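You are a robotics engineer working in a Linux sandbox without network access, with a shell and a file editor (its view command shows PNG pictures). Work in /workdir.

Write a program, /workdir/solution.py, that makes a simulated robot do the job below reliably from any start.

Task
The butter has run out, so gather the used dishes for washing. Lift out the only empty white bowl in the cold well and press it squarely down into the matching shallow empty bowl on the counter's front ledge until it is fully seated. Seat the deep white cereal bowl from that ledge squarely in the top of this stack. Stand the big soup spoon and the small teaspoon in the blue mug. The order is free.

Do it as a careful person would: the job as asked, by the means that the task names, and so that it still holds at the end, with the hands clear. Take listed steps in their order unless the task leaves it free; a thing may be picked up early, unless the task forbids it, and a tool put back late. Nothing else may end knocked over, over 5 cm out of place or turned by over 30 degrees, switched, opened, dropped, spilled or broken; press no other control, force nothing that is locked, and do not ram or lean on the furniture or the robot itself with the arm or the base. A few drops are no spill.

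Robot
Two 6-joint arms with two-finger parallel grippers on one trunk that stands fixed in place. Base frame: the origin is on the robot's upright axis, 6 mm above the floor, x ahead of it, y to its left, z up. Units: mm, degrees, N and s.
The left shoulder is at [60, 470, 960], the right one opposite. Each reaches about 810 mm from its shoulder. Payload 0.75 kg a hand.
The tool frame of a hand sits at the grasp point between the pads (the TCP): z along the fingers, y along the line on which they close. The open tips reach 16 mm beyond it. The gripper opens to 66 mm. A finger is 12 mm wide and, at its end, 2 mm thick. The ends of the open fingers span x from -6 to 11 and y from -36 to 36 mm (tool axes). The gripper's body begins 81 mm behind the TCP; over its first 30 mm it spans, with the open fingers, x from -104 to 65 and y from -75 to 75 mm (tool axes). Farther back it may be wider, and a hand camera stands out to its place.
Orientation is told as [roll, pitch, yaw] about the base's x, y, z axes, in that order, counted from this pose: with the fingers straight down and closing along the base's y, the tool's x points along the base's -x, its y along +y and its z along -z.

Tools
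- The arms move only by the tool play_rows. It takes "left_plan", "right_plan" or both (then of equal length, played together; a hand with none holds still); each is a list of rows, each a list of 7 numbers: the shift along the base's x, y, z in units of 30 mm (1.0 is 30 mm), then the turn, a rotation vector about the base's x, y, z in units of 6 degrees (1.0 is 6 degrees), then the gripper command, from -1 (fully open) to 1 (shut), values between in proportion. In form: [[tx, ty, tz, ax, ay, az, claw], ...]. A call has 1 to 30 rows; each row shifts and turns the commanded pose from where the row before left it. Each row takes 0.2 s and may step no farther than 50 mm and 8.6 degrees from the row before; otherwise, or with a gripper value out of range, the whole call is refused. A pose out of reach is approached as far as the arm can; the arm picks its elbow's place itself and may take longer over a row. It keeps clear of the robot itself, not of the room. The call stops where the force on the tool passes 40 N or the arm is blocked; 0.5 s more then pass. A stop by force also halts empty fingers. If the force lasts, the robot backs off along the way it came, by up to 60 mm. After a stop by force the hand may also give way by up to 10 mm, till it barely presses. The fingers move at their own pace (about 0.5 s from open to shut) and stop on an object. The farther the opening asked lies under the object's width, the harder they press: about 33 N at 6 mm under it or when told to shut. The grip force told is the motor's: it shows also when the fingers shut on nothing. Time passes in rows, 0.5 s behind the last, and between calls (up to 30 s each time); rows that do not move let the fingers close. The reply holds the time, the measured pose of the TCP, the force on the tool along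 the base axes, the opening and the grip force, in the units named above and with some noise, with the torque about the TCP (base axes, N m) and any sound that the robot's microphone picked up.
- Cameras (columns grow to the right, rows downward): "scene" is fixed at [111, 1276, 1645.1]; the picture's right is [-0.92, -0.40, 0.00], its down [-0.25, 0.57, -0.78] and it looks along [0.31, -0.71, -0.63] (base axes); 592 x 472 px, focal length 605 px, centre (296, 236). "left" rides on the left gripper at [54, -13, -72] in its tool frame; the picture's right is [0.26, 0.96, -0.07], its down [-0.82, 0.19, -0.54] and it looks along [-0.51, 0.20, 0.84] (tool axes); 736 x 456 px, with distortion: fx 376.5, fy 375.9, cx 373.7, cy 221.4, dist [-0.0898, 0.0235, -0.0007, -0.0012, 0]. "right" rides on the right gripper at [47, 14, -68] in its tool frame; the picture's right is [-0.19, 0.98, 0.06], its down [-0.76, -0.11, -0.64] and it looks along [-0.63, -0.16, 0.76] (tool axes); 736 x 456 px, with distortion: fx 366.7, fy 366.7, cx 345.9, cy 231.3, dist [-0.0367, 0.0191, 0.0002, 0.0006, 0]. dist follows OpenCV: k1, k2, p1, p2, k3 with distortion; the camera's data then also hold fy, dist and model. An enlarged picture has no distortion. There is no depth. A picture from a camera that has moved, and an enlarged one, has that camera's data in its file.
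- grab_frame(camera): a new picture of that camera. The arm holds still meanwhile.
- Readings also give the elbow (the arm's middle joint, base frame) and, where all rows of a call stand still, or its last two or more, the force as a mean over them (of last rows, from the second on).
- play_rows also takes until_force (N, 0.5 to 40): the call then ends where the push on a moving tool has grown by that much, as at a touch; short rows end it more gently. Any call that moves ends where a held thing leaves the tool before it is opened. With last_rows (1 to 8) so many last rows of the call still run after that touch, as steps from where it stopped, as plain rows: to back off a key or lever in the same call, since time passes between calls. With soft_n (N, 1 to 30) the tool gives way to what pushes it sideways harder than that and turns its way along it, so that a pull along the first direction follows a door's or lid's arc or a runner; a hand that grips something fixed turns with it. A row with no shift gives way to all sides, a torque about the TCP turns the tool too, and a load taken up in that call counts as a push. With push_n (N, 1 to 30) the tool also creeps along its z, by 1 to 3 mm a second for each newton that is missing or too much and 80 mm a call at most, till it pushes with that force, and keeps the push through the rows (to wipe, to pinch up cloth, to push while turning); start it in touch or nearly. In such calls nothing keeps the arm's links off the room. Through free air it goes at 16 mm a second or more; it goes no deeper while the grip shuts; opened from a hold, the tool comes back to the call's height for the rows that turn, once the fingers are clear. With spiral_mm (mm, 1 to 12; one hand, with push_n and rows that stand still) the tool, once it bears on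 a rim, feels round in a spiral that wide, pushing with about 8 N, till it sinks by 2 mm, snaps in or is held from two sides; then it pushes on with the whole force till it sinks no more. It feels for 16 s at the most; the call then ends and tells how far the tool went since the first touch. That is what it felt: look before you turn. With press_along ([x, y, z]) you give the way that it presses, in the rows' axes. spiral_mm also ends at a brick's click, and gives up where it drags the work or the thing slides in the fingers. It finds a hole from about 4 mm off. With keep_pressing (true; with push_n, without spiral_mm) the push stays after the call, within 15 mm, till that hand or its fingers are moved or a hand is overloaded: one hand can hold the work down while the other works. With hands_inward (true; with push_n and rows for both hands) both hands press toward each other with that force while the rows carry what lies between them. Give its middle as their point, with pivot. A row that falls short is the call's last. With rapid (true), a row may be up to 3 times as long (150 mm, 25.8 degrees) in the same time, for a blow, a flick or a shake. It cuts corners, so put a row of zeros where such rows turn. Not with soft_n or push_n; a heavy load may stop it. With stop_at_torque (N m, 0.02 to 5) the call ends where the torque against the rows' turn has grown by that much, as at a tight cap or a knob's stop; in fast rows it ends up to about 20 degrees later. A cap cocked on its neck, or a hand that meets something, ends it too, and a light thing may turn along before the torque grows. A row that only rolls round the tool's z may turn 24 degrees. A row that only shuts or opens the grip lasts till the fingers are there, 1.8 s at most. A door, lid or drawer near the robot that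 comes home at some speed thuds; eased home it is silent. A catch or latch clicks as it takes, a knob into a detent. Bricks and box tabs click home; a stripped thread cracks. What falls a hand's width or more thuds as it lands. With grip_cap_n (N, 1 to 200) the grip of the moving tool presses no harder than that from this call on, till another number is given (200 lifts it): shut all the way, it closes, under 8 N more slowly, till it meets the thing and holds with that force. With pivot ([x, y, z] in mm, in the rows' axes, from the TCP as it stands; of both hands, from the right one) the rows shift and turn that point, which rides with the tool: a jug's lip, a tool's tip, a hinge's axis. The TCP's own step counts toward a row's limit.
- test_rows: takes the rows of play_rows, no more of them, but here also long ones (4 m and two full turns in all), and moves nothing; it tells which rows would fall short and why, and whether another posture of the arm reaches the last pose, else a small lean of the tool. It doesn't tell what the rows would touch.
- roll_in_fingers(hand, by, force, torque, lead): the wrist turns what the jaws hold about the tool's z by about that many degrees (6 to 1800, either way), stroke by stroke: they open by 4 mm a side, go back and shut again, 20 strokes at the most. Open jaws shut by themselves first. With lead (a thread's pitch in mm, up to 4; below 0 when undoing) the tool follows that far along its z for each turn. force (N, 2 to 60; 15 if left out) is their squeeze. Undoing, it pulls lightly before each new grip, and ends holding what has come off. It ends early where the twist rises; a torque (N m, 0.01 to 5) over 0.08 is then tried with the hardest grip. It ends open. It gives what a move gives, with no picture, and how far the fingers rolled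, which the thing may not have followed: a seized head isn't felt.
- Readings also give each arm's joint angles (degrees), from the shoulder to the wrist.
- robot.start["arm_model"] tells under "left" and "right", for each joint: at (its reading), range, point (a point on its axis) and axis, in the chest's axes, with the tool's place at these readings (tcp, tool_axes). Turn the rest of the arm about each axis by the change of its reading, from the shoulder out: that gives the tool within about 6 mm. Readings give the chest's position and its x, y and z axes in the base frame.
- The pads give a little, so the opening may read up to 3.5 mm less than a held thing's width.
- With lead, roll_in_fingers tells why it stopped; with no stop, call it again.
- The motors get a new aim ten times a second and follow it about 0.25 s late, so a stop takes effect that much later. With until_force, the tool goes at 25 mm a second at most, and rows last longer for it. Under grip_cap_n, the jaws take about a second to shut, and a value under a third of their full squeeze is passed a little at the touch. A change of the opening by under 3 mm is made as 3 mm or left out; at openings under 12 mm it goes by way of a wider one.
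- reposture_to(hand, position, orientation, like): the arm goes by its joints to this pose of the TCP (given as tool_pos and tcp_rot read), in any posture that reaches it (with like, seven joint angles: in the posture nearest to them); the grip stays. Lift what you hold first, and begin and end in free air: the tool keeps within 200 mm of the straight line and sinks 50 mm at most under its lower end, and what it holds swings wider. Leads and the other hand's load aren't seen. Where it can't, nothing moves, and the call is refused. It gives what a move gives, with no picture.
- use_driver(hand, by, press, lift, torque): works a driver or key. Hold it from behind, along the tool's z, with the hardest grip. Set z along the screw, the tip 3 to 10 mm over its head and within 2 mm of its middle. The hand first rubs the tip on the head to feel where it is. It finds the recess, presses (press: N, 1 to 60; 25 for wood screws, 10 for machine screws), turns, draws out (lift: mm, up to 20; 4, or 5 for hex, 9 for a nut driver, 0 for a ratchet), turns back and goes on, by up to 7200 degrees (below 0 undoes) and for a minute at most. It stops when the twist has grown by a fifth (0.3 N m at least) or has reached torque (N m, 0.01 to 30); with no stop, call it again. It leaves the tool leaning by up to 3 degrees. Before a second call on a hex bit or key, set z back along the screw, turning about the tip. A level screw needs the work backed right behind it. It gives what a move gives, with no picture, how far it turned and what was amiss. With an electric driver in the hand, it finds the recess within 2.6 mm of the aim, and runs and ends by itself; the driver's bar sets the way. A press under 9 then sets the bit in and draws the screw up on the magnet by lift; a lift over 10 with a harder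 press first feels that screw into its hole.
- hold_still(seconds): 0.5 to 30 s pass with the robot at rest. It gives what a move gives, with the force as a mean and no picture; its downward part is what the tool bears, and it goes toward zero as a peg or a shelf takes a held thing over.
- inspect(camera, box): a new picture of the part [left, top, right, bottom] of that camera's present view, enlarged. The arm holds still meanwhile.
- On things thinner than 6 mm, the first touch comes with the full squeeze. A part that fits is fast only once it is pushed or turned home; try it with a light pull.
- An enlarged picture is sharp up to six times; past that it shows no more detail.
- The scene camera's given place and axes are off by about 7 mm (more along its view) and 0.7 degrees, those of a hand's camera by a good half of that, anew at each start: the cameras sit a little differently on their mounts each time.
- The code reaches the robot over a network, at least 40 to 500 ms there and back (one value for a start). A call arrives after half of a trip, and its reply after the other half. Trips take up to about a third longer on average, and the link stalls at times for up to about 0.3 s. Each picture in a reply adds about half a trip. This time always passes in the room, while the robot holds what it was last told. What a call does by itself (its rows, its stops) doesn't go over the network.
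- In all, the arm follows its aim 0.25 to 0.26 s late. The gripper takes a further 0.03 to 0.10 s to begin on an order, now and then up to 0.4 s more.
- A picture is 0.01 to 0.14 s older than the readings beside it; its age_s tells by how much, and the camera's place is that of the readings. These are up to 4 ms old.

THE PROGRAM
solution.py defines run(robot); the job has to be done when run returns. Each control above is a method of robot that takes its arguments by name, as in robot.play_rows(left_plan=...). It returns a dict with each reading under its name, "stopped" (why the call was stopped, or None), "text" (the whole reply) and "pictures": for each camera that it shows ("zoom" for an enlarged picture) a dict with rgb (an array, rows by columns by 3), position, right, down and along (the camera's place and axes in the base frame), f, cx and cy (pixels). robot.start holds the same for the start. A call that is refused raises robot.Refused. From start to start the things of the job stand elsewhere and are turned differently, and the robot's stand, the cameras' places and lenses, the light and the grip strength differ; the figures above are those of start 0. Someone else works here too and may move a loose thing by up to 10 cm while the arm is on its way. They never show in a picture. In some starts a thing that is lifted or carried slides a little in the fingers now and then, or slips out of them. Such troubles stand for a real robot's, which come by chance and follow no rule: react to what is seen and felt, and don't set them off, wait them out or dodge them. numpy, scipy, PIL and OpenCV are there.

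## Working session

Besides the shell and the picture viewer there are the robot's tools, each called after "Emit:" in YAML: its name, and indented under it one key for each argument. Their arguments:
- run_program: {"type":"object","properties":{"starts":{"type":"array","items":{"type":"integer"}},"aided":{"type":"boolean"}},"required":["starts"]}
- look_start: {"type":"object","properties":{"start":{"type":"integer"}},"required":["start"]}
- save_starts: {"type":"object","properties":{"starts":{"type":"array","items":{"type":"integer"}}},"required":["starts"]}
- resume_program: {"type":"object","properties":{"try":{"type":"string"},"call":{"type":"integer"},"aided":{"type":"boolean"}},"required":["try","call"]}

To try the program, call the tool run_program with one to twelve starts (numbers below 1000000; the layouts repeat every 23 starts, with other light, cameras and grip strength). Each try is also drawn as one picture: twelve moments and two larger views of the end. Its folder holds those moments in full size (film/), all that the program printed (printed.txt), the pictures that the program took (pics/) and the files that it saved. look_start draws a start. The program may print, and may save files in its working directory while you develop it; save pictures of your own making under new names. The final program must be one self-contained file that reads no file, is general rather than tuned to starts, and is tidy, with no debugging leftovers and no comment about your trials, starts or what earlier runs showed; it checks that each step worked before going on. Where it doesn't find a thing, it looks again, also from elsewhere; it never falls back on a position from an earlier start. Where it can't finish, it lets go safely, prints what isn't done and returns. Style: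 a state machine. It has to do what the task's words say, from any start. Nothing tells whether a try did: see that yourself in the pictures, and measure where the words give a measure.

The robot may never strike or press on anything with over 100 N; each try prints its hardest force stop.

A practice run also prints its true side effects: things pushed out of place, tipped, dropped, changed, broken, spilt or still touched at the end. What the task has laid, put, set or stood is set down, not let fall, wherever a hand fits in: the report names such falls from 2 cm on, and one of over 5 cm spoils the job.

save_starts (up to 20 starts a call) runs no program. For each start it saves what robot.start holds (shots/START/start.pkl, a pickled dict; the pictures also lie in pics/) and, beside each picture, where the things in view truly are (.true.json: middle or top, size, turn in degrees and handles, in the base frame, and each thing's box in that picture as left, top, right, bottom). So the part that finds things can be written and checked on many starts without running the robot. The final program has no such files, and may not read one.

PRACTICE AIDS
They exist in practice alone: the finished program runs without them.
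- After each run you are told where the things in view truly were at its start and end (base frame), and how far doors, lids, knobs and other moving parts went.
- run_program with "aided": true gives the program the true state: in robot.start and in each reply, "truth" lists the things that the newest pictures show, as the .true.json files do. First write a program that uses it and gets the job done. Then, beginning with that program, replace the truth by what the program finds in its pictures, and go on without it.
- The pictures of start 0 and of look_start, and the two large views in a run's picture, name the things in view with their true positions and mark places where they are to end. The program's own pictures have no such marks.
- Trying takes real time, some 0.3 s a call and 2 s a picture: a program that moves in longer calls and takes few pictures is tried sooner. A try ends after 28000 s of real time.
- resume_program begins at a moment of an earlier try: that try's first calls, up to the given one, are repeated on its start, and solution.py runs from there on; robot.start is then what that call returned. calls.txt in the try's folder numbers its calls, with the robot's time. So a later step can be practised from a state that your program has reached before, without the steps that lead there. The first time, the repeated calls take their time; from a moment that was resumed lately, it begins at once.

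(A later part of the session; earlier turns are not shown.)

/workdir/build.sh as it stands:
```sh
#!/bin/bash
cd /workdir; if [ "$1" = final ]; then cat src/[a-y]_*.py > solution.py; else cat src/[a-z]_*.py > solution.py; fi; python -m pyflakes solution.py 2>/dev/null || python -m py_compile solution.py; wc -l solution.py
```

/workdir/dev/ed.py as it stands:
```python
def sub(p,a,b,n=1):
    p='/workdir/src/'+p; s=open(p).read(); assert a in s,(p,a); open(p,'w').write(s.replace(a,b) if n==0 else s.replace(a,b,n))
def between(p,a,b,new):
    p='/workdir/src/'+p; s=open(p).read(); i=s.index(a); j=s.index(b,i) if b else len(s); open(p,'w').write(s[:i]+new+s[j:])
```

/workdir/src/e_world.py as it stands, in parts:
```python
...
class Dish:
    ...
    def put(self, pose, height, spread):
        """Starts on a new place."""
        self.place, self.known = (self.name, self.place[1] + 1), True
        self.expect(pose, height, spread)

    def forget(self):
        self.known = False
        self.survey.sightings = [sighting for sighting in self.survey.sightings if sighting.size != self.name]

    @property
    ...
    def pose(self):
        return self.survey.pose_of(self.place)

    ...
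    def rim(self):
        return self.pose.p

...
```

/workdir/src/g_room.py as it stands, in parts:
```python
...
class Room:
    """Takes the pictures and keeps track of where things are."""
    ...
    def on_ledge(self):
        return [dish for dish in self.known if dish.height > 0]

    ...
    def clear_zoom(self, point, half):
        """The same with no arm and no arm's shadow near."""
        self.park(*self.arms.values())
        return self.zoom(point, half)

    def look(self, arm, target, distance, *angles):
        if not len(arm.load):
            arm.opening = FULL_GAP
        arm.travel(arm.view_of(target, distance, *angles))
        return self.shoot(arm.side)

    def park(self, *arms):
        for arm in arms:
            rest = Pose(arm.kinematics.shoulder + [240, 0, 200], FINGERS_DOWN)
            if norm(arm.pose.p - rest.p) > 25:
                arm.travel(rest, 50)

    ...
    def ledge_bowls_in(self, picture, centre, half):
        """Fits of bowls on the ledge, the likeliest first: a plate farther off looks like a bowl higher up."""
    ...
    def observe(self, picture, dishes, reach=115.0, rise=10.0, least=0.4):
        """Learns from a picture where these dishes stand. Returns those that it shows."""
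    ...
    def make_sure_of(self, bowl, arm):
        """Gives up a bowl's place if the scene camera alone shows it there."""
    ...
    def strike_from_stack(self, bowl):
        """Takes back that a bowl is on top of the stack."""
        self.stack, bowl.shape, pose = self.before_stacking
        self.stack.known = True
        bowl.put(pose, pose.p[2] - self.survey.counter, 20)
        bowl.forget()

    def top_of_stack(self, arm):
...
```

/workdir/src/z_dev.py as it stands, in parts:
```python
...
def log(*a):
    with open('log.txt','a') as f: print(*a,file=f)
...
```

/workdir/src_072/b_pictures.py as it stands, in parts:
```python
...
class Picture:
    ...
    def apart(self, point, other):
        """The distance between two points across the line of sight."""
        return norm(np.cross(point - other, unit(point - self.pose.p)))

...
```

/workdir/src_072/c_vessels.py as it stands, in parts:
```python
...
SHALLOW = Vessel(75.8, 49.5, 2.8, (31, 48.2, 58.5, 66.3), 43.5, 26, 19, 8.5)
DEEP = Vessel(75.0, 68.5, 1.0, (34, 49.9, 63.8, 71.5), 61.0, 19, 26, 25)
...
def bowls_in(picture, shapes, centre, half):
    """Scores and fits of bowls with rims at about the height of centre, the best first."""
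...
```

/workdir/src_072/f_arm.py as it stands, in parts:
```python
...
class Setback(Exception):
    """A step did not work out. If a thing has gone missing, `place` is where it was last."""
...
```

```bash
cd /workdir; cat > /tmp/e.py <<'EOF'
import sys; sys.path.insert(0,'/workdir/dev')
from ed import *
between('g_room.py','    def ledge_bowls_in','    def spot_dishes','''    def ledge_bowls_in(self, picture, centre, half):
        """Fits of bowls on the ledge, the likeliest first: a plate farther off looks like a bowl higher up."""
        def rating(score, fit):
            return (score - sum(abs(fit.pose.p[2] - dish.rim[2]) for dish in self.on_ledge[:1]) / 300
                    - 0.3 * sum(self.scene.apart(fit.pose.p, place) < 90 for place in self.mistaken))

        found = sorted(bowls_in(picture, [SHALLOW, DEEP], centre, half), key=lambda entry: -rating(*entry))
        return [fit for score, fit in found if score > 0.42]

''')
between('g_room.py','    def make_sure_of','    def map_out','''    def make_sure_of(self, bowl, arm):
        """Gives up a bowl's place unless the scene camera and a hand's come to agree on it."""
        for _ in range(4):
            cameras = {sighting.camera for sighting in self.survey.sightings if sighting.place == bowl.place}
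            if len(cameras) > 1:
                return
            picture = self.look(arm, bowl.rim, 300) if "scene" in cameras else self.clear_zoom(bowl.rim, 130)
            self.observe(picture, [bowl], 115, 30)
        self.mistaken.append(bowl.rim)
        bowl.forget()
        self.park(arm)
        raise Setback(f"the {bowl.name} is not where it seemed to be")

''')
EOF
python /tmp/e.py; cat >> src/z_dev.py <<'EOF'
def _lb(self,picture,centre,half):
    f=sorted(bowls_in(picture, [SHALLOW, DEEP], centre, half),key=lambda e:-e[0]+0.3*sum(self.scene.apart(e[1].pose.p, place) < 90 for place in self.mistaken))
    log('CANDS',[(round(s,2),x.pose.p) for s,x in f],self.mistaken)
    return [fit for score, fit in f if score > 0.42]
Room.ledge_bowls_in=_lb
ONLY_BOWLS=True
EOF
./build.sh; cp dev/z_dev_plain.py.txt src/z_dev.py; cat src/c_vessels.py; grep -n "def apart" -A6 src/b_pictures.py
```

```text
2480 solution.py
# ------------------------------------------------------------------ bowls and mug in pictures

AROUND = heading(np.arange(0, 360, 3.0))
SWINGS = np.vstack([ZERO, 7 * AROUND[::20], 15 * AROUND[::12], 24 * AROUND[::8]])


class Vessel:
    """The shape of something round. Its place is the middle of its rim."""

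    def __init__(self, radius, height, lip, wall=(), depth=0.0, slant=0.0, bite=0.0, nesting=0.0):
        self.radius, self.height, self.depth = radius, height, depth
        self.slant = slant  # of the wall just under the rim
        self.bite = bite  # how far the fingertips should reach past the rim
        self.nesting = nesting  # how far its rim stands over that of a shallow bowl in which it is seated
        bend = np.radians(np.linspace(-60, 170, 24))
        rings = [np.column_stack([radius - lip + lip * np.cos(bend), lip * np.sin(bend) - lip])]
        if wall:
            levels = np.linspace(-height, -2 * lip, len(wall) + 1)
            z = np.linspace(levels[0], levels[-1], 25)
            rings.append(np.column_stack([PchipInterpolator(levels, [*wall, radius - 0.6 * lip])(z), z]))
        self.profile = np.vstack(rings)
        radii = [*(wall or [radius]), radius]
        self.skin = np.vstack([AROUND[::5] * r + UP * z
                               for r, z in zip(radii, np.linspace(-height, 0, len(radii)))])

    @property
    def floor(self):
        """How high its inner floor lies over its foot."""
        return self.height - self.depth

    def nested_in(self, lower):
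        """The shape of the stack that it makes when seated in another."""
        stack = copy.copy(self)
        stack.height = lower.height + self.nesting
        stack.profile = np.vstack([self.profile, lower.profile - [0, self.nesting]])
        stack.skin = np.vstack([self.skin, lower.skin - UP * self.nesting])
        return stack

    def outline(self, pose, eye):
        """Points of the outline as seen from `eye`, and their outward normals."""
        eye = pose.local(eye)
        r, z = self.profile.T
        slope = np.arctan2(r - (AROUND @ eye)[:, None], eye[2] - z)
        ring, slope = slope.argmax(1), slope.max(1)[:, None]
        points = AROUND * r[ring, None] + UP * z[ring, None]
        return pose.apply(points), (AROUND * np.cos(slope) + UP * np.sin(slope)) @ pose.R.T


SHALLOW = Vessel(75.8, 49.5, 2.8, (31, 48.2, 58.5, 66.3), 43.5, 26, 19, 8.5)
DEEP = Vessel(75.0, 68.5, 1.0, (34, 49.9, 63.8, 71.5), 61.0, 19, 26, 25)
MUG = Vessel(39.0, 95.0, 0.5)

# A vessel as one picture shows it. `support` is the share of the seen outline that has an edge on it,
# `seen` the share in view; the misfit of a small change d (shift, tilt) is `gain @ d - rest`.
Fit = namedtuple("Fit", "pose support seen gain rest")


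def edge_offsets(picture, points, normals, reach, pixel):
    """For each outline point: how far out the clearest edge lies, its strength, and if it is seen."""
    step = max(pixel / 2, reach / 24)
    offsets = np.arange(-int(reach / step) - 2, int(reach / step) + 3) * step
    lines = points[:, None] + normals[:, None] * offsets[:, None]
    along = unit(np.roll(points, 1, 0) - np.roll(points, -1, 0))[:, None]
    tone = np.mean([picture.sample(picture.tone, lines + along * s) for s in (-1.2, 0, 1.2)], 0)
    strength = norm(gaussian_filter1d(tone, 1.3, axis=1, order=1, mode="nearest"))
    crest = (strength[:, 1:-1] >= strength[:, :-2]) & (strength[:, 1:-1] > strength[:, 2:])
    best = 1 + (crest * (strength * np.exp(-0.7 * (offsets / reach) ** 2))[:, 1:-1]).argmax(1)
    before, at, after = (strength[np.arange(len(points)), best + k] for k in (-1, 0, 1))
    between = np.clip(0.5 * (before - after) / np.minimum(before - 2 * at + after, -1e-6), -1, 1)
    return offsets[best] + between * step, at * pixel / step, picture.sees(lines).all(1)


def fit_vessel(picture, shape, guess, reach=7.0, shift=(60, 60, 40), tilt=2.0, pivot=None):
    """Snaps a shape to the edges round a pose that may be off by `shift`, and by `tilt` about a pivot."""
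    pivot = guess.p if pivot is None else pivot
    pixel = picture.pixel_size(guess.p)
    noise = max(0.5 * pixel, 0.3)
    prior = np.diag(np.array([*shift, tilt, tilt]) ** -2.0)
    pose, state = guess, np.zeros(5)
    for share in (1, 0.7, 0.5, 0.3, 0.2, 0.2):
        width = max(reach * share, 2.2 * pixel, 1.5)
        points, normals = shape.outline(pose, picture.pose.p)
        offsets, strength, seen = edge_offsets(picture, points, normals, width, pixel)
        usable = seen & (strength > 0.08)
        if usable.sum() < 20:
            return None
        levers = np.cross(points - pivot - state[:3], normals)
        slopes, change = np.column_stack([normals, np.radians(levers[:, :2])]), np.zeros(5)
        for scale in np.geomspace(width / 2, max(noise, width / 8), 6):
            weight = usable / (1 + ((offsets - slopes @ change) / scale) ** 2) ** 2 / (3 * noise) ** 2
            change = np.linalg.solve(slopes.T * weight @ slopes + prior,
                                     slopes.T * weight @ offsets - prior @ state)
        state += change
        pose = Pose(pivot + state[:3], turn([*state[3:], 0])).times(guess.shifted(-pivot))
    misfit = offsets - slopes @ change
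    basis, gain = np.linalg.qr(slopes * np.sqrt(weight)[:, None])
    support = (usable & (np.abs(misfit) < 1.5 * noise)).sum() / seen.sum()
    return Fit(pose, support, seen.mean(), gain, basis.T @ (misfit * np.sqrt(weight)))


def fit_tilted(picture, shape, guess, pivot, shift, support, slides=(ZERO,)):
    """The best fit of a shape that may have swung any way about a pivot, and slid, or None."""
    rated = []
    for slide, swing in itertools.product(slides, SWINGS):
        hinge = pivot + slide / 2
        fit = fit_vessel(picture, shape, swung(guess.shifted(slide), hinge, swing), 9, shift, 8, hinge)
        if fit and fit.seen > 0.3 and fit.support > support:
            change = norm(slide) / 250 + angle_between(fit.pose.R[:, 2], guess.R[:, 2]) / 400
            rated.append(((fit.support - 0.3) * fit.seen - change, fit))
    return top_rated(rated)


def ring_candidates(picture, shape, centre, half, rise, count, swing=ZERO):
    """Scores and poses of likely rims within `half` of centre and `rise` of its plane, the best first.

    The plane is level, but for the rotation vector `swing`.
    """
    picture = copy.copy(picture)
    picture.pose = swung(picture.pose, centre, -swing)
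    step = max(shape.radius / 45, 0.8 * picture.pixel_size(centre))
    grid = plane_grid(centre, half + 1.2 * shape.radius, step)
    field = blur(edge_field(picture, grid, 0.08), 1.0)
    drop = picture.pose.p[2] - centre[2]
    if drop < 2 * rise + 20:
        return []
    rises = np.linspace(-rise, rise, 2 * int(rise / drop * shape.radius / step + 0.5) + 1)
    rises -= rises.mean()
    scores = np.array([match_outline(field, AROUND * shape.radius * drop / (drop - r) / step, AROUND)
                       for r in rises])
    best, heights = scores.max(0) * (np.abs(grid - centre).max(2) <= half), centre[2] + rises[scores.argmax(0)]
    return [(best[cell], swung(upright(picture.onto(grid[cell], heights[cell])), centre, swing))
            for cell in peaks(best, int(0.5 * shape.radius / step), count)]


def is_empty(picture, shape, pose):
    """Whether a bowl's inside looks plain rather than patchy."""
    points = pose.apply(np.linspace(0.1, 0.85, 12)[:, None, None] * shape.radius * AROUND)
    shade, seen = np.log(picture.sample(picture.rgb, points) + 8), picture.sees(points)
    pairs = seen & np.roll(seen, 4, 1)
    return pairs.any() and np.abs(shade - np.roll(shade, 4, 1))[pairs].mean() < 0.11


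def bowls_in(picture, shapes, centre, half):
    """Scores and fits of bowls with rims at about the height of centre, the best first."""
    found = []
    for score, pose in ring_candidates(picture, shapes[0], centre, half, 30, 8):
        fits = [fit_vessel(picture, shape, pose) for shape in shapes if score > 0.25]
        fit = max(filter(None, fits), key=lambda f: f.support, default=None)
        if fit and fit.seen > 0.55 and abs(fit.pose.p[2] - centre[2]) < 60:
            found.append((score / fit.seen * (1 + fit.support) / 2, fit))
    return sorted(found, key=lambda entry: -entry[0])


def fallen_bowls_in(picture, shape, centre, half):
    """Yields the fits of empty bowls round centre, however they lie."""
    for swing in (*SWINGS, *33 * AROUND[::6]):
        for _, pose in ring_candidates(picture, shape, centre, half, 55, 4, swing):
            fit = fit_vessel(picture, shape, pose, 9, tilt=8)
            if fit and fit.seen > 0.55 and fit.support > 0.7 and is_empty(picture, shape, fit.pose):
                yield fit


def wall_blueness(picture, rim):
    facing = heading(bearing(picture.pose.p - rim) + np.arange(-60, 61, 10.0)) * MUG.radius
    points = rim + facing - UP * np.arange(20, 85, 10)[:, None, None]
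    colours = picture.sample(picture.rgb, points)[picture.sees(points)]
    return np.median(blueness(colours)) if len(colours) else 0.0


def mug_in(picture, centre, half):
    """The fit of the mug-sized ring with the bluest wall under it, or None."""
    grid = plane_grid(centre - UP * MUG.height / 2, half, 6.0)
    blue = blur(np.maximum(blueness(picture.sample(blur(picture.rgb, 1.5), grid)), 0), 3)
    best, best_score = None, 0.03
    for cell in peaks(blue, 21, 4):
        for score, pose in ring_candidates(picture, MUG, grid[cell] + UP * MUG.height / 2, 70, 25, 2):
            fit = fit_vessel(picture, MUG, pose, 5.0)
            if fit and fit.seen > 0.55 and fit.support > 0.55:
                score *= fit.support * (wall_blueness(picture, fit.pose.p) + 0.05)
                if score > best_score:
                    best, best_score = fit, score
    return best


92:    def apart(self, point, other):
93-        """The distance between two points across the line of sight."""
94-        return norm(np.cross(point - other, unit(point - self.pose.p)))
95-
96-    def onto(self, points, z):
97-        """Where the lines of sight through these points meet the height z."""
98-        rays = points - self.pose.p
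```

Emit:
run_program:
  starts: [174]
  aided: true

```text
start 174: the program ran to its end; ended at 593 s after 326 calls; force stops 0; side effects: none; picture: runs/081_start174/film.png
truly, at the start (base frame, mm): butter bowl middle [656.0, 171.0, 784.0], turned -85.0 degrees; spare bowl top [442.0, 135.0, 899.0], turned -86.0 degrees; cereal bowl middle [439.0, 309.0, 927.0], turned 28.0 degrees; butter bowl top [656.0, 171.0, 765.0], turned -85.0 degrees; soup spoon middle [348.0, -107.0, 902.0], turned 179.0 degrees; mug top [520.0, -82.0, 900.0], turned 180.0 degrees; teaspoon middle [527.0, -257.0, 900.0], turned 94.0 degrees; spare bowl middle [442.0, 135.0, 918.0], turned -86.0 degrees; mug middle [502.0, -82.0, 941.0], turned 180.0 degrees; fridge switch middle [274.0, -82.0, 786.0], turned to 10.0 degrees (shut -10.0, open 10.0); fridge thermostat middle [268.0, -167.0, 783.0], turned to -25.0 degrees (shut -75.0, open 75.0); cold well thermostat middle [262.0, 353.0, 783.0], turned to -25.0 degrees (shut -75.0, open 75.0); cooling switch middle [268.0, 438.0, 786.0], turned to 10.0 degrees (shut -10.0, open 10.0); foil lid middle [602.0, -19.0, 821.0], its own corners [[574.0, -23.0, 822.0], [612.0, -47.0, 830.0], [630.0, -14.0, 819.0], [593.0, 8.0, 813.0]], 100% lying open; cream cheese portion middle [602.0, -21.0, 813.0], turned -30.0 degrees; foil lid middle [620.0, 54.0, 819.0], its own corners [[599.0, 73.0, 812.0], [605.0, 28.0, 809.0], [641.0, 35.0, 825.0], [633.0, 78.0, 828.0]], 100% lying open
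truly, at the end (base frame, mm): butter bowl middle [656.0, 171.0, 784.0], turned -85.0 degrees; spare bowl top [442.0, 135.0, 899.0], turned -86.0 degrees; cereal bowl middle [439.0, 309.0, 927.0], turned 28.0 degrees; butter bowl top [656.0, 171.0, 765.0], turned -85.0 degrees; soup spoon middle [348.0, -107.0, 902.0], turned 179.0 degrees; mug top [520.0, -82.0, 900.0], turned 180.0 degrees; teaspoon middle [527.0, -257.0, 900.0], turned 94.0 degrees; kitchen scale tare button middle [527.0, -507.0, 912.0], slid to -0.0 (shut 0.0, open 2.0); kitchen scale middle [629.0, -507.0, 902.0], turned -122.0 degrees; side plate middle [394.0, 840.0, 934.0], turned -94.0 degrees; spare bowl middle [442.0, 135.0, 918.0], turned -86.0 degrees; side plate middle [394.0, 840.0, 928.0], turned -99.0 degrees
truly, parts that move: fridge switch turns from -10 (shut) to 10 (open) degrees: 10 at the start, 10 to 10 on the way, 10 at the end; fridge thermostat turns from -75 (shut) to 75 (open) degrees: -25 at the start, -25 to -25 on the way, -25 at the end; cold well thermostat turns from -75 (shut) to 75 (open) degrees: -25 at the start, -25 to -25 on the way, -25 at the end; cooling switch turns from -10 (shut) to 10 (open) degrees: 10 at the start, 10 to 10 on the way, 10 at the end; kitchen scale tare button slides from 0 (shut) to 2 (open) mm: -0 at the start, -0 to -0 on the way, -0 at the end
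Setback: the cereal bowl is not where it seemed to be
Setback: the cereal bowl is not where it seemed to be
Setback: the cereal bowl is not where it seemed to be
Setback: the cereal bowl is not where it seemed to be
Setback: the cereal bowl is not where it seemed to be
Setback: the cereal bowl is not where it seemed to be
Setback: the cereal bowl is not where it seemed to be
Setback: the cereal bowl is not where it seemed to be
Setback: the cereal bowl is not where it seemed to be
Setback: the cereal bowl is not where it seemed to be
Setback: the cereal bowl is not where it seemed to be
Setback: the cereal bowl is not where it seemed to be
Not done: butter bowl, cereal bowl
```

```bash
cd /workdir; grep -v "play " runs/081_start174/log.txt | grep -e CANDS -e cereal | cut -c1-420 | head -30
```

```text
CANDS [(np.float64(0.69), array([441.9, 135.9, 924.2])), (np.float64(0.5), array([437.6, 317.5, 938.3])), (np.float64(0.35), array([ 677.3,  590. , 1005.8])), (np.float64(0.3), array([ 474.8,  573.6, 1008.4])), (np.float64(0.29), array([427.2, 734.1, 945.2])), (np.float64(0.21), array([688.4, -12.3, 916.5])), (np.float64(0.21), array([ 685.2, -129.8,  921.9]))] []
CANDS [(np.float64(0.56), array([ 654.7,  405.2, 1012.7])), (np.float64(0.54), array([442.1, 135.4, 924.5])), (np.float64(0.53), array([441.8, 305.2, 942.6])), (np.float64(0.21), array([686.9, -42.4, 937.6])), (np.float64(0.2), array([280.7, 187.4, 988.8]))] []
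    sight scene cereal bowl 0.66 1.00 [  6.7 -62.9  21.4] [-0.  -0.2]
SETBACK Setback('the cereal bowl is not where it seemed to be')
CANDS [(np.float64(0.59), array([ 504.5,  466.1, 1063.5])), (np.float64(0.71), array([ 664.4,  396.3, 1037. ])), (np.float64(0.66), array([ 692.4,  511.8, 1049.1])), (np.float64(0.24), array([ 515. ,   11.9, 1018.9])), (np.float64(0.21), array([ 502.8,  469.7, 1040.2])), (np.float64(0.21), array([ 288.1,  183.8, 1012.1])), (np.float64(0.19), array([ 493.9,  138.3, 1042. ])), (np.float64(0.16), array([ 327.1,   90. , 
    sight scene cereal bowl 0.69 1.00 [  9.5 -42.5  12.5] [ 0.6 -0.1]
SETBACK Setback('the cereal bowl is not where it seemed to be')
CANDS [(np.float64(0.69), array([ 664. ,  394.2, 1040.4])), (np.float64(0.67), array([ 693.3,  517.4, 1051. ])), (np.float64(0.59), array([ 496.8,  490.9, 1060.6])), (np.float64(0.2), array([ 528.3, -102.7, 1081.3])), (np.float64(0.2), array([ 528.3,  -13.3, 1036.6])), (np.float64(0.18), array([ 702.6,   -2.1, 1049.6])), (np.float64(0.18), array([ 332.8,   80.1, 1051.9])), (np.float64(0.21), array([ 503.2,  462.3, 10
    sight scene cereal bowl 0.68 1.00 [  0.8 -14.9   2.5] [ 0.6 -0.4]
SETBACK Setback('the cereal bowl is not where it seemed to be')
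CANDS [(np.float64(0.59), array([ 497.5,  487. , 1066.7])), (np.float64(0.26), array([ 516.3,    7.6, 1025.2])), (np.float64(0.21), array([ 297.8,  166.8, 1025.3])), (np.float64(0.2), array([ 494.3,  135. , 1048.4])), (np.float64(0.18), array([ 322.8,   90.4, 1049.5])), (np.float64(0.72), array([ 665. ,  390.1, 1046.3])), (np.float64(0.65), array([ 692.2,  503.3, 1059.7])), (np.float64(0.21), array([ 503.2,  462.6, 1
    sight scene cereal bowl 0.68 1.00 [ 13.3 -58.3  14.9] [ 0.6 -0.3]
SETBACK Setback('the cereal bowl is not where it seemed to be')
CANDS [(np.float64(0.2), array([ 509.5,  -48.4, 1049.7])), (np.float64(0.19), array([ 536.2,  -11.7, 1109.3])), (np.float64(0.18), array([ 705.1,  -12.7, 1055.6])), (np.float64(0.17), array([ 313.9,  102.1, 1041. ])), (np.float64(0.7), array([ 664.7,  390.1, 1044.1])), (np.float64(0.66), array([ 693.4,  512.7, 1055. ])), (np.float64(0.6), array([ 497.2,  487.4, 1064.3])), (np.float64(0.2), array([ 502.3,  466.4, 1046
    sight scene cereal bowl 0.71 1.00 [  0.3 -12.2   1.7] [ 0.4 -0.5]
SETBACK Setback('the cereal bowl is not where it seemed to be')
CANDS [(np.float64(0.25), array([ 516.2,    7.7, 1024.3])), (np.float64(0.22), array([ 505.2,  -30.5, 1039.1])), (np.float64(0.21), array([ 502.7,  109.9, 1056.4])), (np.float64(0.2), array([ 297.1,  165.5, 1023.2])), (np.float64(0.58), array([ 498.3,  485.5, 1066. ])), (np.float64(0.7), array([ 665.7,  388. , 1045.9])), (np.float64(0.65), array([ 694.4,  510.7, 1056.9])), (np.float64(0.2), array([ 504.4,  458.3, 104
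    sight scene cereal bowl 0.74 1.00 [ 13.  -57.5  14.6] [ 0.7 -0.3]
SETBACK Setback('the cereal bowl is not where it seemed to be')
CANDS [(np.float64(0.21), array([ 495.6,  135.1, 1045.5])), (np.float64(0.2), array([ 340.3,  112.6, 1045.8])), (np.float64(0.19), array([ 532.2, -110.1, 1084.4])), (np.float64(0.18), array([ 705.1,   -6.8, 1052.4])), (np.float64(0.7), array([ 666. ,  388.5, 1044.3])), (np.float64(0.66), array([ 694.9,  511. , 1055.3])), (np.float64(0.59), array([ 498.6,  486.1, 1064.3])), (np.float64(0.2), array([ 504.6,  459.9, 104
    sight scene cereal bowl 0.69 1.00 [  0.6 -12.3   1.6] [ 0.6 -0.4]
SETBACK Setback('the cereal bowl is not where it seemed to be')
CANDS [(np.float64(0.25), array([ 520.8,   -2.1, 1027.4])), (np.float64(0.21), array([ 298.8,  163.2, 1022.9])), (np.float64(0.21), array([ 506.1,  -30.6, 1037.6])), (np.float64(0.2), array([ 509.7,   92.8, 1061.5])), (np.float64(0.58), array([ 506.9,  455.4, 1071.3])), (np.float64(0.69), array([ 666.8,  386.7, 1045.1])), (np.float64(0.66), array([ 695.6,  508.9, 1056.1])), (np.float64(0.2), array([ 505.1,  459.6, 10
    sight scene cereal bowl 0.73 1.00 [  5.9 -28.2   7.8] [ 0.7 -0.2]
SETBACK Setback('the cereal bowl is not where it seemed to be')
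CANDS [(np.float64(0.2), array([ 529.9, -104.4, 1082.3])), (np.float64(0.2), array([ 504.1,  107.5, 1055.7])), (np.float64(0.18), array([ 707. ,  -14.2, 1054.8])), (np.float64(0.17), array([ 320.5,   94.6, 1045. ])), (np.float64(0.7), array([ 666.9,  388.1, 1043.7])), (np.float64(0.66), array([ 695.6,  510.1, 1054.7])), (np.float64(0.58), array([ 499.4,  485.9, 1063.5])), (np.float64(0.21), array([ 505.6,  458.5, 104
    sight scene cereal bowl 0.66 1.00 [  0.6 -10.6   0.9] [ 0.6 -0.3]
SETBACK Setback('the cereal bowl is not where it seemed to be')
CANDS [(np.float64(0.24), array([ 518.2,    5.4, 1023.3])), (np.float64(0.22), array([ 506. ,  -27.8, 1034.2])), (np.float64(0.21), array([ 298.8,  163.5, 1022.1])), (np.float64(0.2), array([ 504. ,  109.1, 1054.5])), (np.float64(0.58), array([ 507. ,  456.2, 1070.4])), (np.float64(0.7), array([ 667.4,  386.7, 1044.3])), (np.float64(0.64), array([ 696.1,  508.7, 1055.4])), (np.float64(0.2), array([ 504.7,  464.6, 104
    sight scene cereal bowl 0.68 1.00 [  6.4 -31.4   8.9] [ 0.6 -0.3]
```

```bash
cd /workdir; cat > /tmp/e.py <<'EOF'
import sys; sys.path.insert(0,'/workdir/dev')
from ed import *
sub('g_room.py','''        self.mistaken.append(bowl.rim)
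        bowl.forget()
''','''        self.mistaken.append(bowl.rim)
        bowl.start_over(bowl.pose, bowl.shape.height, False)
''')
sub('g_room.py','''                bowl.forget()
                bowl.put(pose, bowl.shape.height, 15)
''','''                bowl.start_over(pose, bowl.shape.height, True)
''')
sub('g_room.py','''        bowl.put(pose, pose.p[2] - self.survey.counter, 20)
        bowl.forget()
''','''        bowl.start_over(pose, pose.p[2] - self.survey.counter, False)
''')
sub('e_world.py','''    def forget(self):
        self.known = False
        self.survey.sightings = [sighting for sighting in self.survey.sightings if sighting.size != self.name]
''','''    def start_over(self, pose, height, known):
        """Drops all sightings of the dish, for a mere guess at its place."""
        self.survey.sightings = [sighting for sighting in self.survey.sightings if sighting.size != self.name]
        self.put(pose, height, 15)
        self.known = known
''')
EOF
python /tmp/e.py; grep -n forget src/*.py; cat >> src/z_dev.py <<'EOF'
def _lb(self,picture,centre,half):
    f=sorted(bowls_in(picture, [SHALLOW, DEEP], centre, half),key=lambda e:-e[0]+0.3*sum(self.scene.apart(e[1].pose.p, place) < 90 for place in self.mistaken))
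    log('CANDS',[(round(float(s),2),x.pose.p) for s,x in f if s>.4],self.mistaken)
    return [fit for score, fit in f if score > 0.42]
Room.ledge_bowls_in=_lb
ONLY_BOWLS=True
EOF
./build.sh; cp dev/z_dev_plain.py.txt src/z_dev.py
```

```text
2480 solution.py
```

Emit:
run_program:
  starts: [174]
  aided: true

```text
start 174: the program ran to its end; ended at 332 s after 195 calls; force stops 1, the hardest at 40 N; side effects: none; picture: runs/082_start174/film.png
truly, at the start (base frame, mm): butter bowl middle [656.0, 171.0, 784.0], turned -85.0 degrees; spare bowl top [442.0, 135.0, 899.0], turned -86.0 degrees; cereal bowl middle [439.0, 309.0, 927.0], turned 28.0 degrees; butter bowl top [656.0, 171.0, 765.0], turned -85.0 degrees; soup spoon middle [348.0, -107.0, 902.0], turned 179.0 degrees; mug top [520.0, -82.0, 900.0], turned 180.0 degrees; teaspoon middle [527.0, -257.0, 900.0], turned 94.0 degrees; spare bowl middle [442.0, 135.0, 918.0], turned -86.0 degrees; mug middle [502.0, -82.0, 941.0], turned 180.0 degrees; fridge switch middle [274.0, -82.0, 786.0], turned to 10.0 degrees (shut -10.0, open 10.0); fridge thermostat middle [268.0, -167.0, 783.0], turned to -25.0 degrees (shut -75.0, open 75.0); cold well thermostat middle [262.0, 353.0, 783.0], turned to -25.0 degrees (shut -75.0, open 75.0); cooling switch middle [268.0, 438.0, 786.0], turned to 10.0 degrees (shut -10.0, open 10.0); foil lid middle [602.0, -19.0, 821.0], its own corners [[574.0, -23.0, 822.0], [612.0, -47.0, 830.0], [630.0, -14.0, 819.0], [593.0, 8.0, 813.0]], 100% lying open; cream cheese portion middle [602.0, -21.0, 813.0], turned -30.0 degrees; foil lid middle [620.0, 54.0, 819.0], its own corners [[599.0, 73.0, 812.0], [605.0, 28.0, 809.0], [641.0, 35.0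, 825.0], [633.0, 78.0, 828.0]], 100% lying open
truly, at the end (base frame, mm): butter bowl middle [439.0, 131.0, 926.0], turned -55.0 degrees; spare bowl top [439.0, 131.0, 899.0], turned -95.0 degrees; cereal bowl middle [439.0, 131.0, 942.0], turned -120.0 degrees; butter bowl top [439.0, 131.0, 908.0], turned -55.0 degrees; soup spoon middle [348.0, -107.0, 902.0], turned 179.0 degrees; mug top [520.0, -82.0, 900.0], turned 180.0 degrees; teaspoon middle [527.0, -257.0, 900.0], turned 94.0 degrees; kitchen scale tare button middle [527.0, -507.0, 912.0], slid to -0.0 (shut 0.0, open 2.0); kitchen scale middle [629.0, -507.0, 902.0], turned -122.0 degrees; side plate middle [394.0, 840.0, 934.0], turned -94.0 degrees; spare bowl middle [439.0, 131.0, 918.0], turned -95.0 degrees; side plate middle [394.0, 840.0, 928.0], turned -99.0 degrees
truly, parts that move: fridge switch turns from -10 (shut) to 10 (open) degrees: 10 at the start, 10 to 10 on the way, 10 at the end; fridge thermostat turns from -75 (shut) to 75 (open) degrees: -25 at the start, -25 to -25 on the way, -25 at the end; cold well thermostat turns from -75 (shut) to 75 (open) degrees: -25 at the start, -25 to -25 on the way, -25 at the end; cooling switch turns from -10 (shut) to 10 (open) degrees: 10 at the start, 10 to 10 on the way, 10 at the end; kitchen scale tare button slides from 0 (shut) to 2 (open) mm: -0 at the start, -0 to -0 on the way, -0 at the end
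Setback: the cereal bowl is not where it seemed to be
The butter bowl binds 1.8 mm short of its seat.
All done.
```

```bash
cd /workdir; ./build.sh final; python dev/lint.py; cp solution.py solution_083.py; rm -rf src_083; cp -r src src_083; md5sum solution.py
```

```text
2322 solution.py
shadow spot_spoon placed
no doc: ['run']
2323 lines
a86d9938a4817ee9d65d3a435e04c62e  solution.py
```

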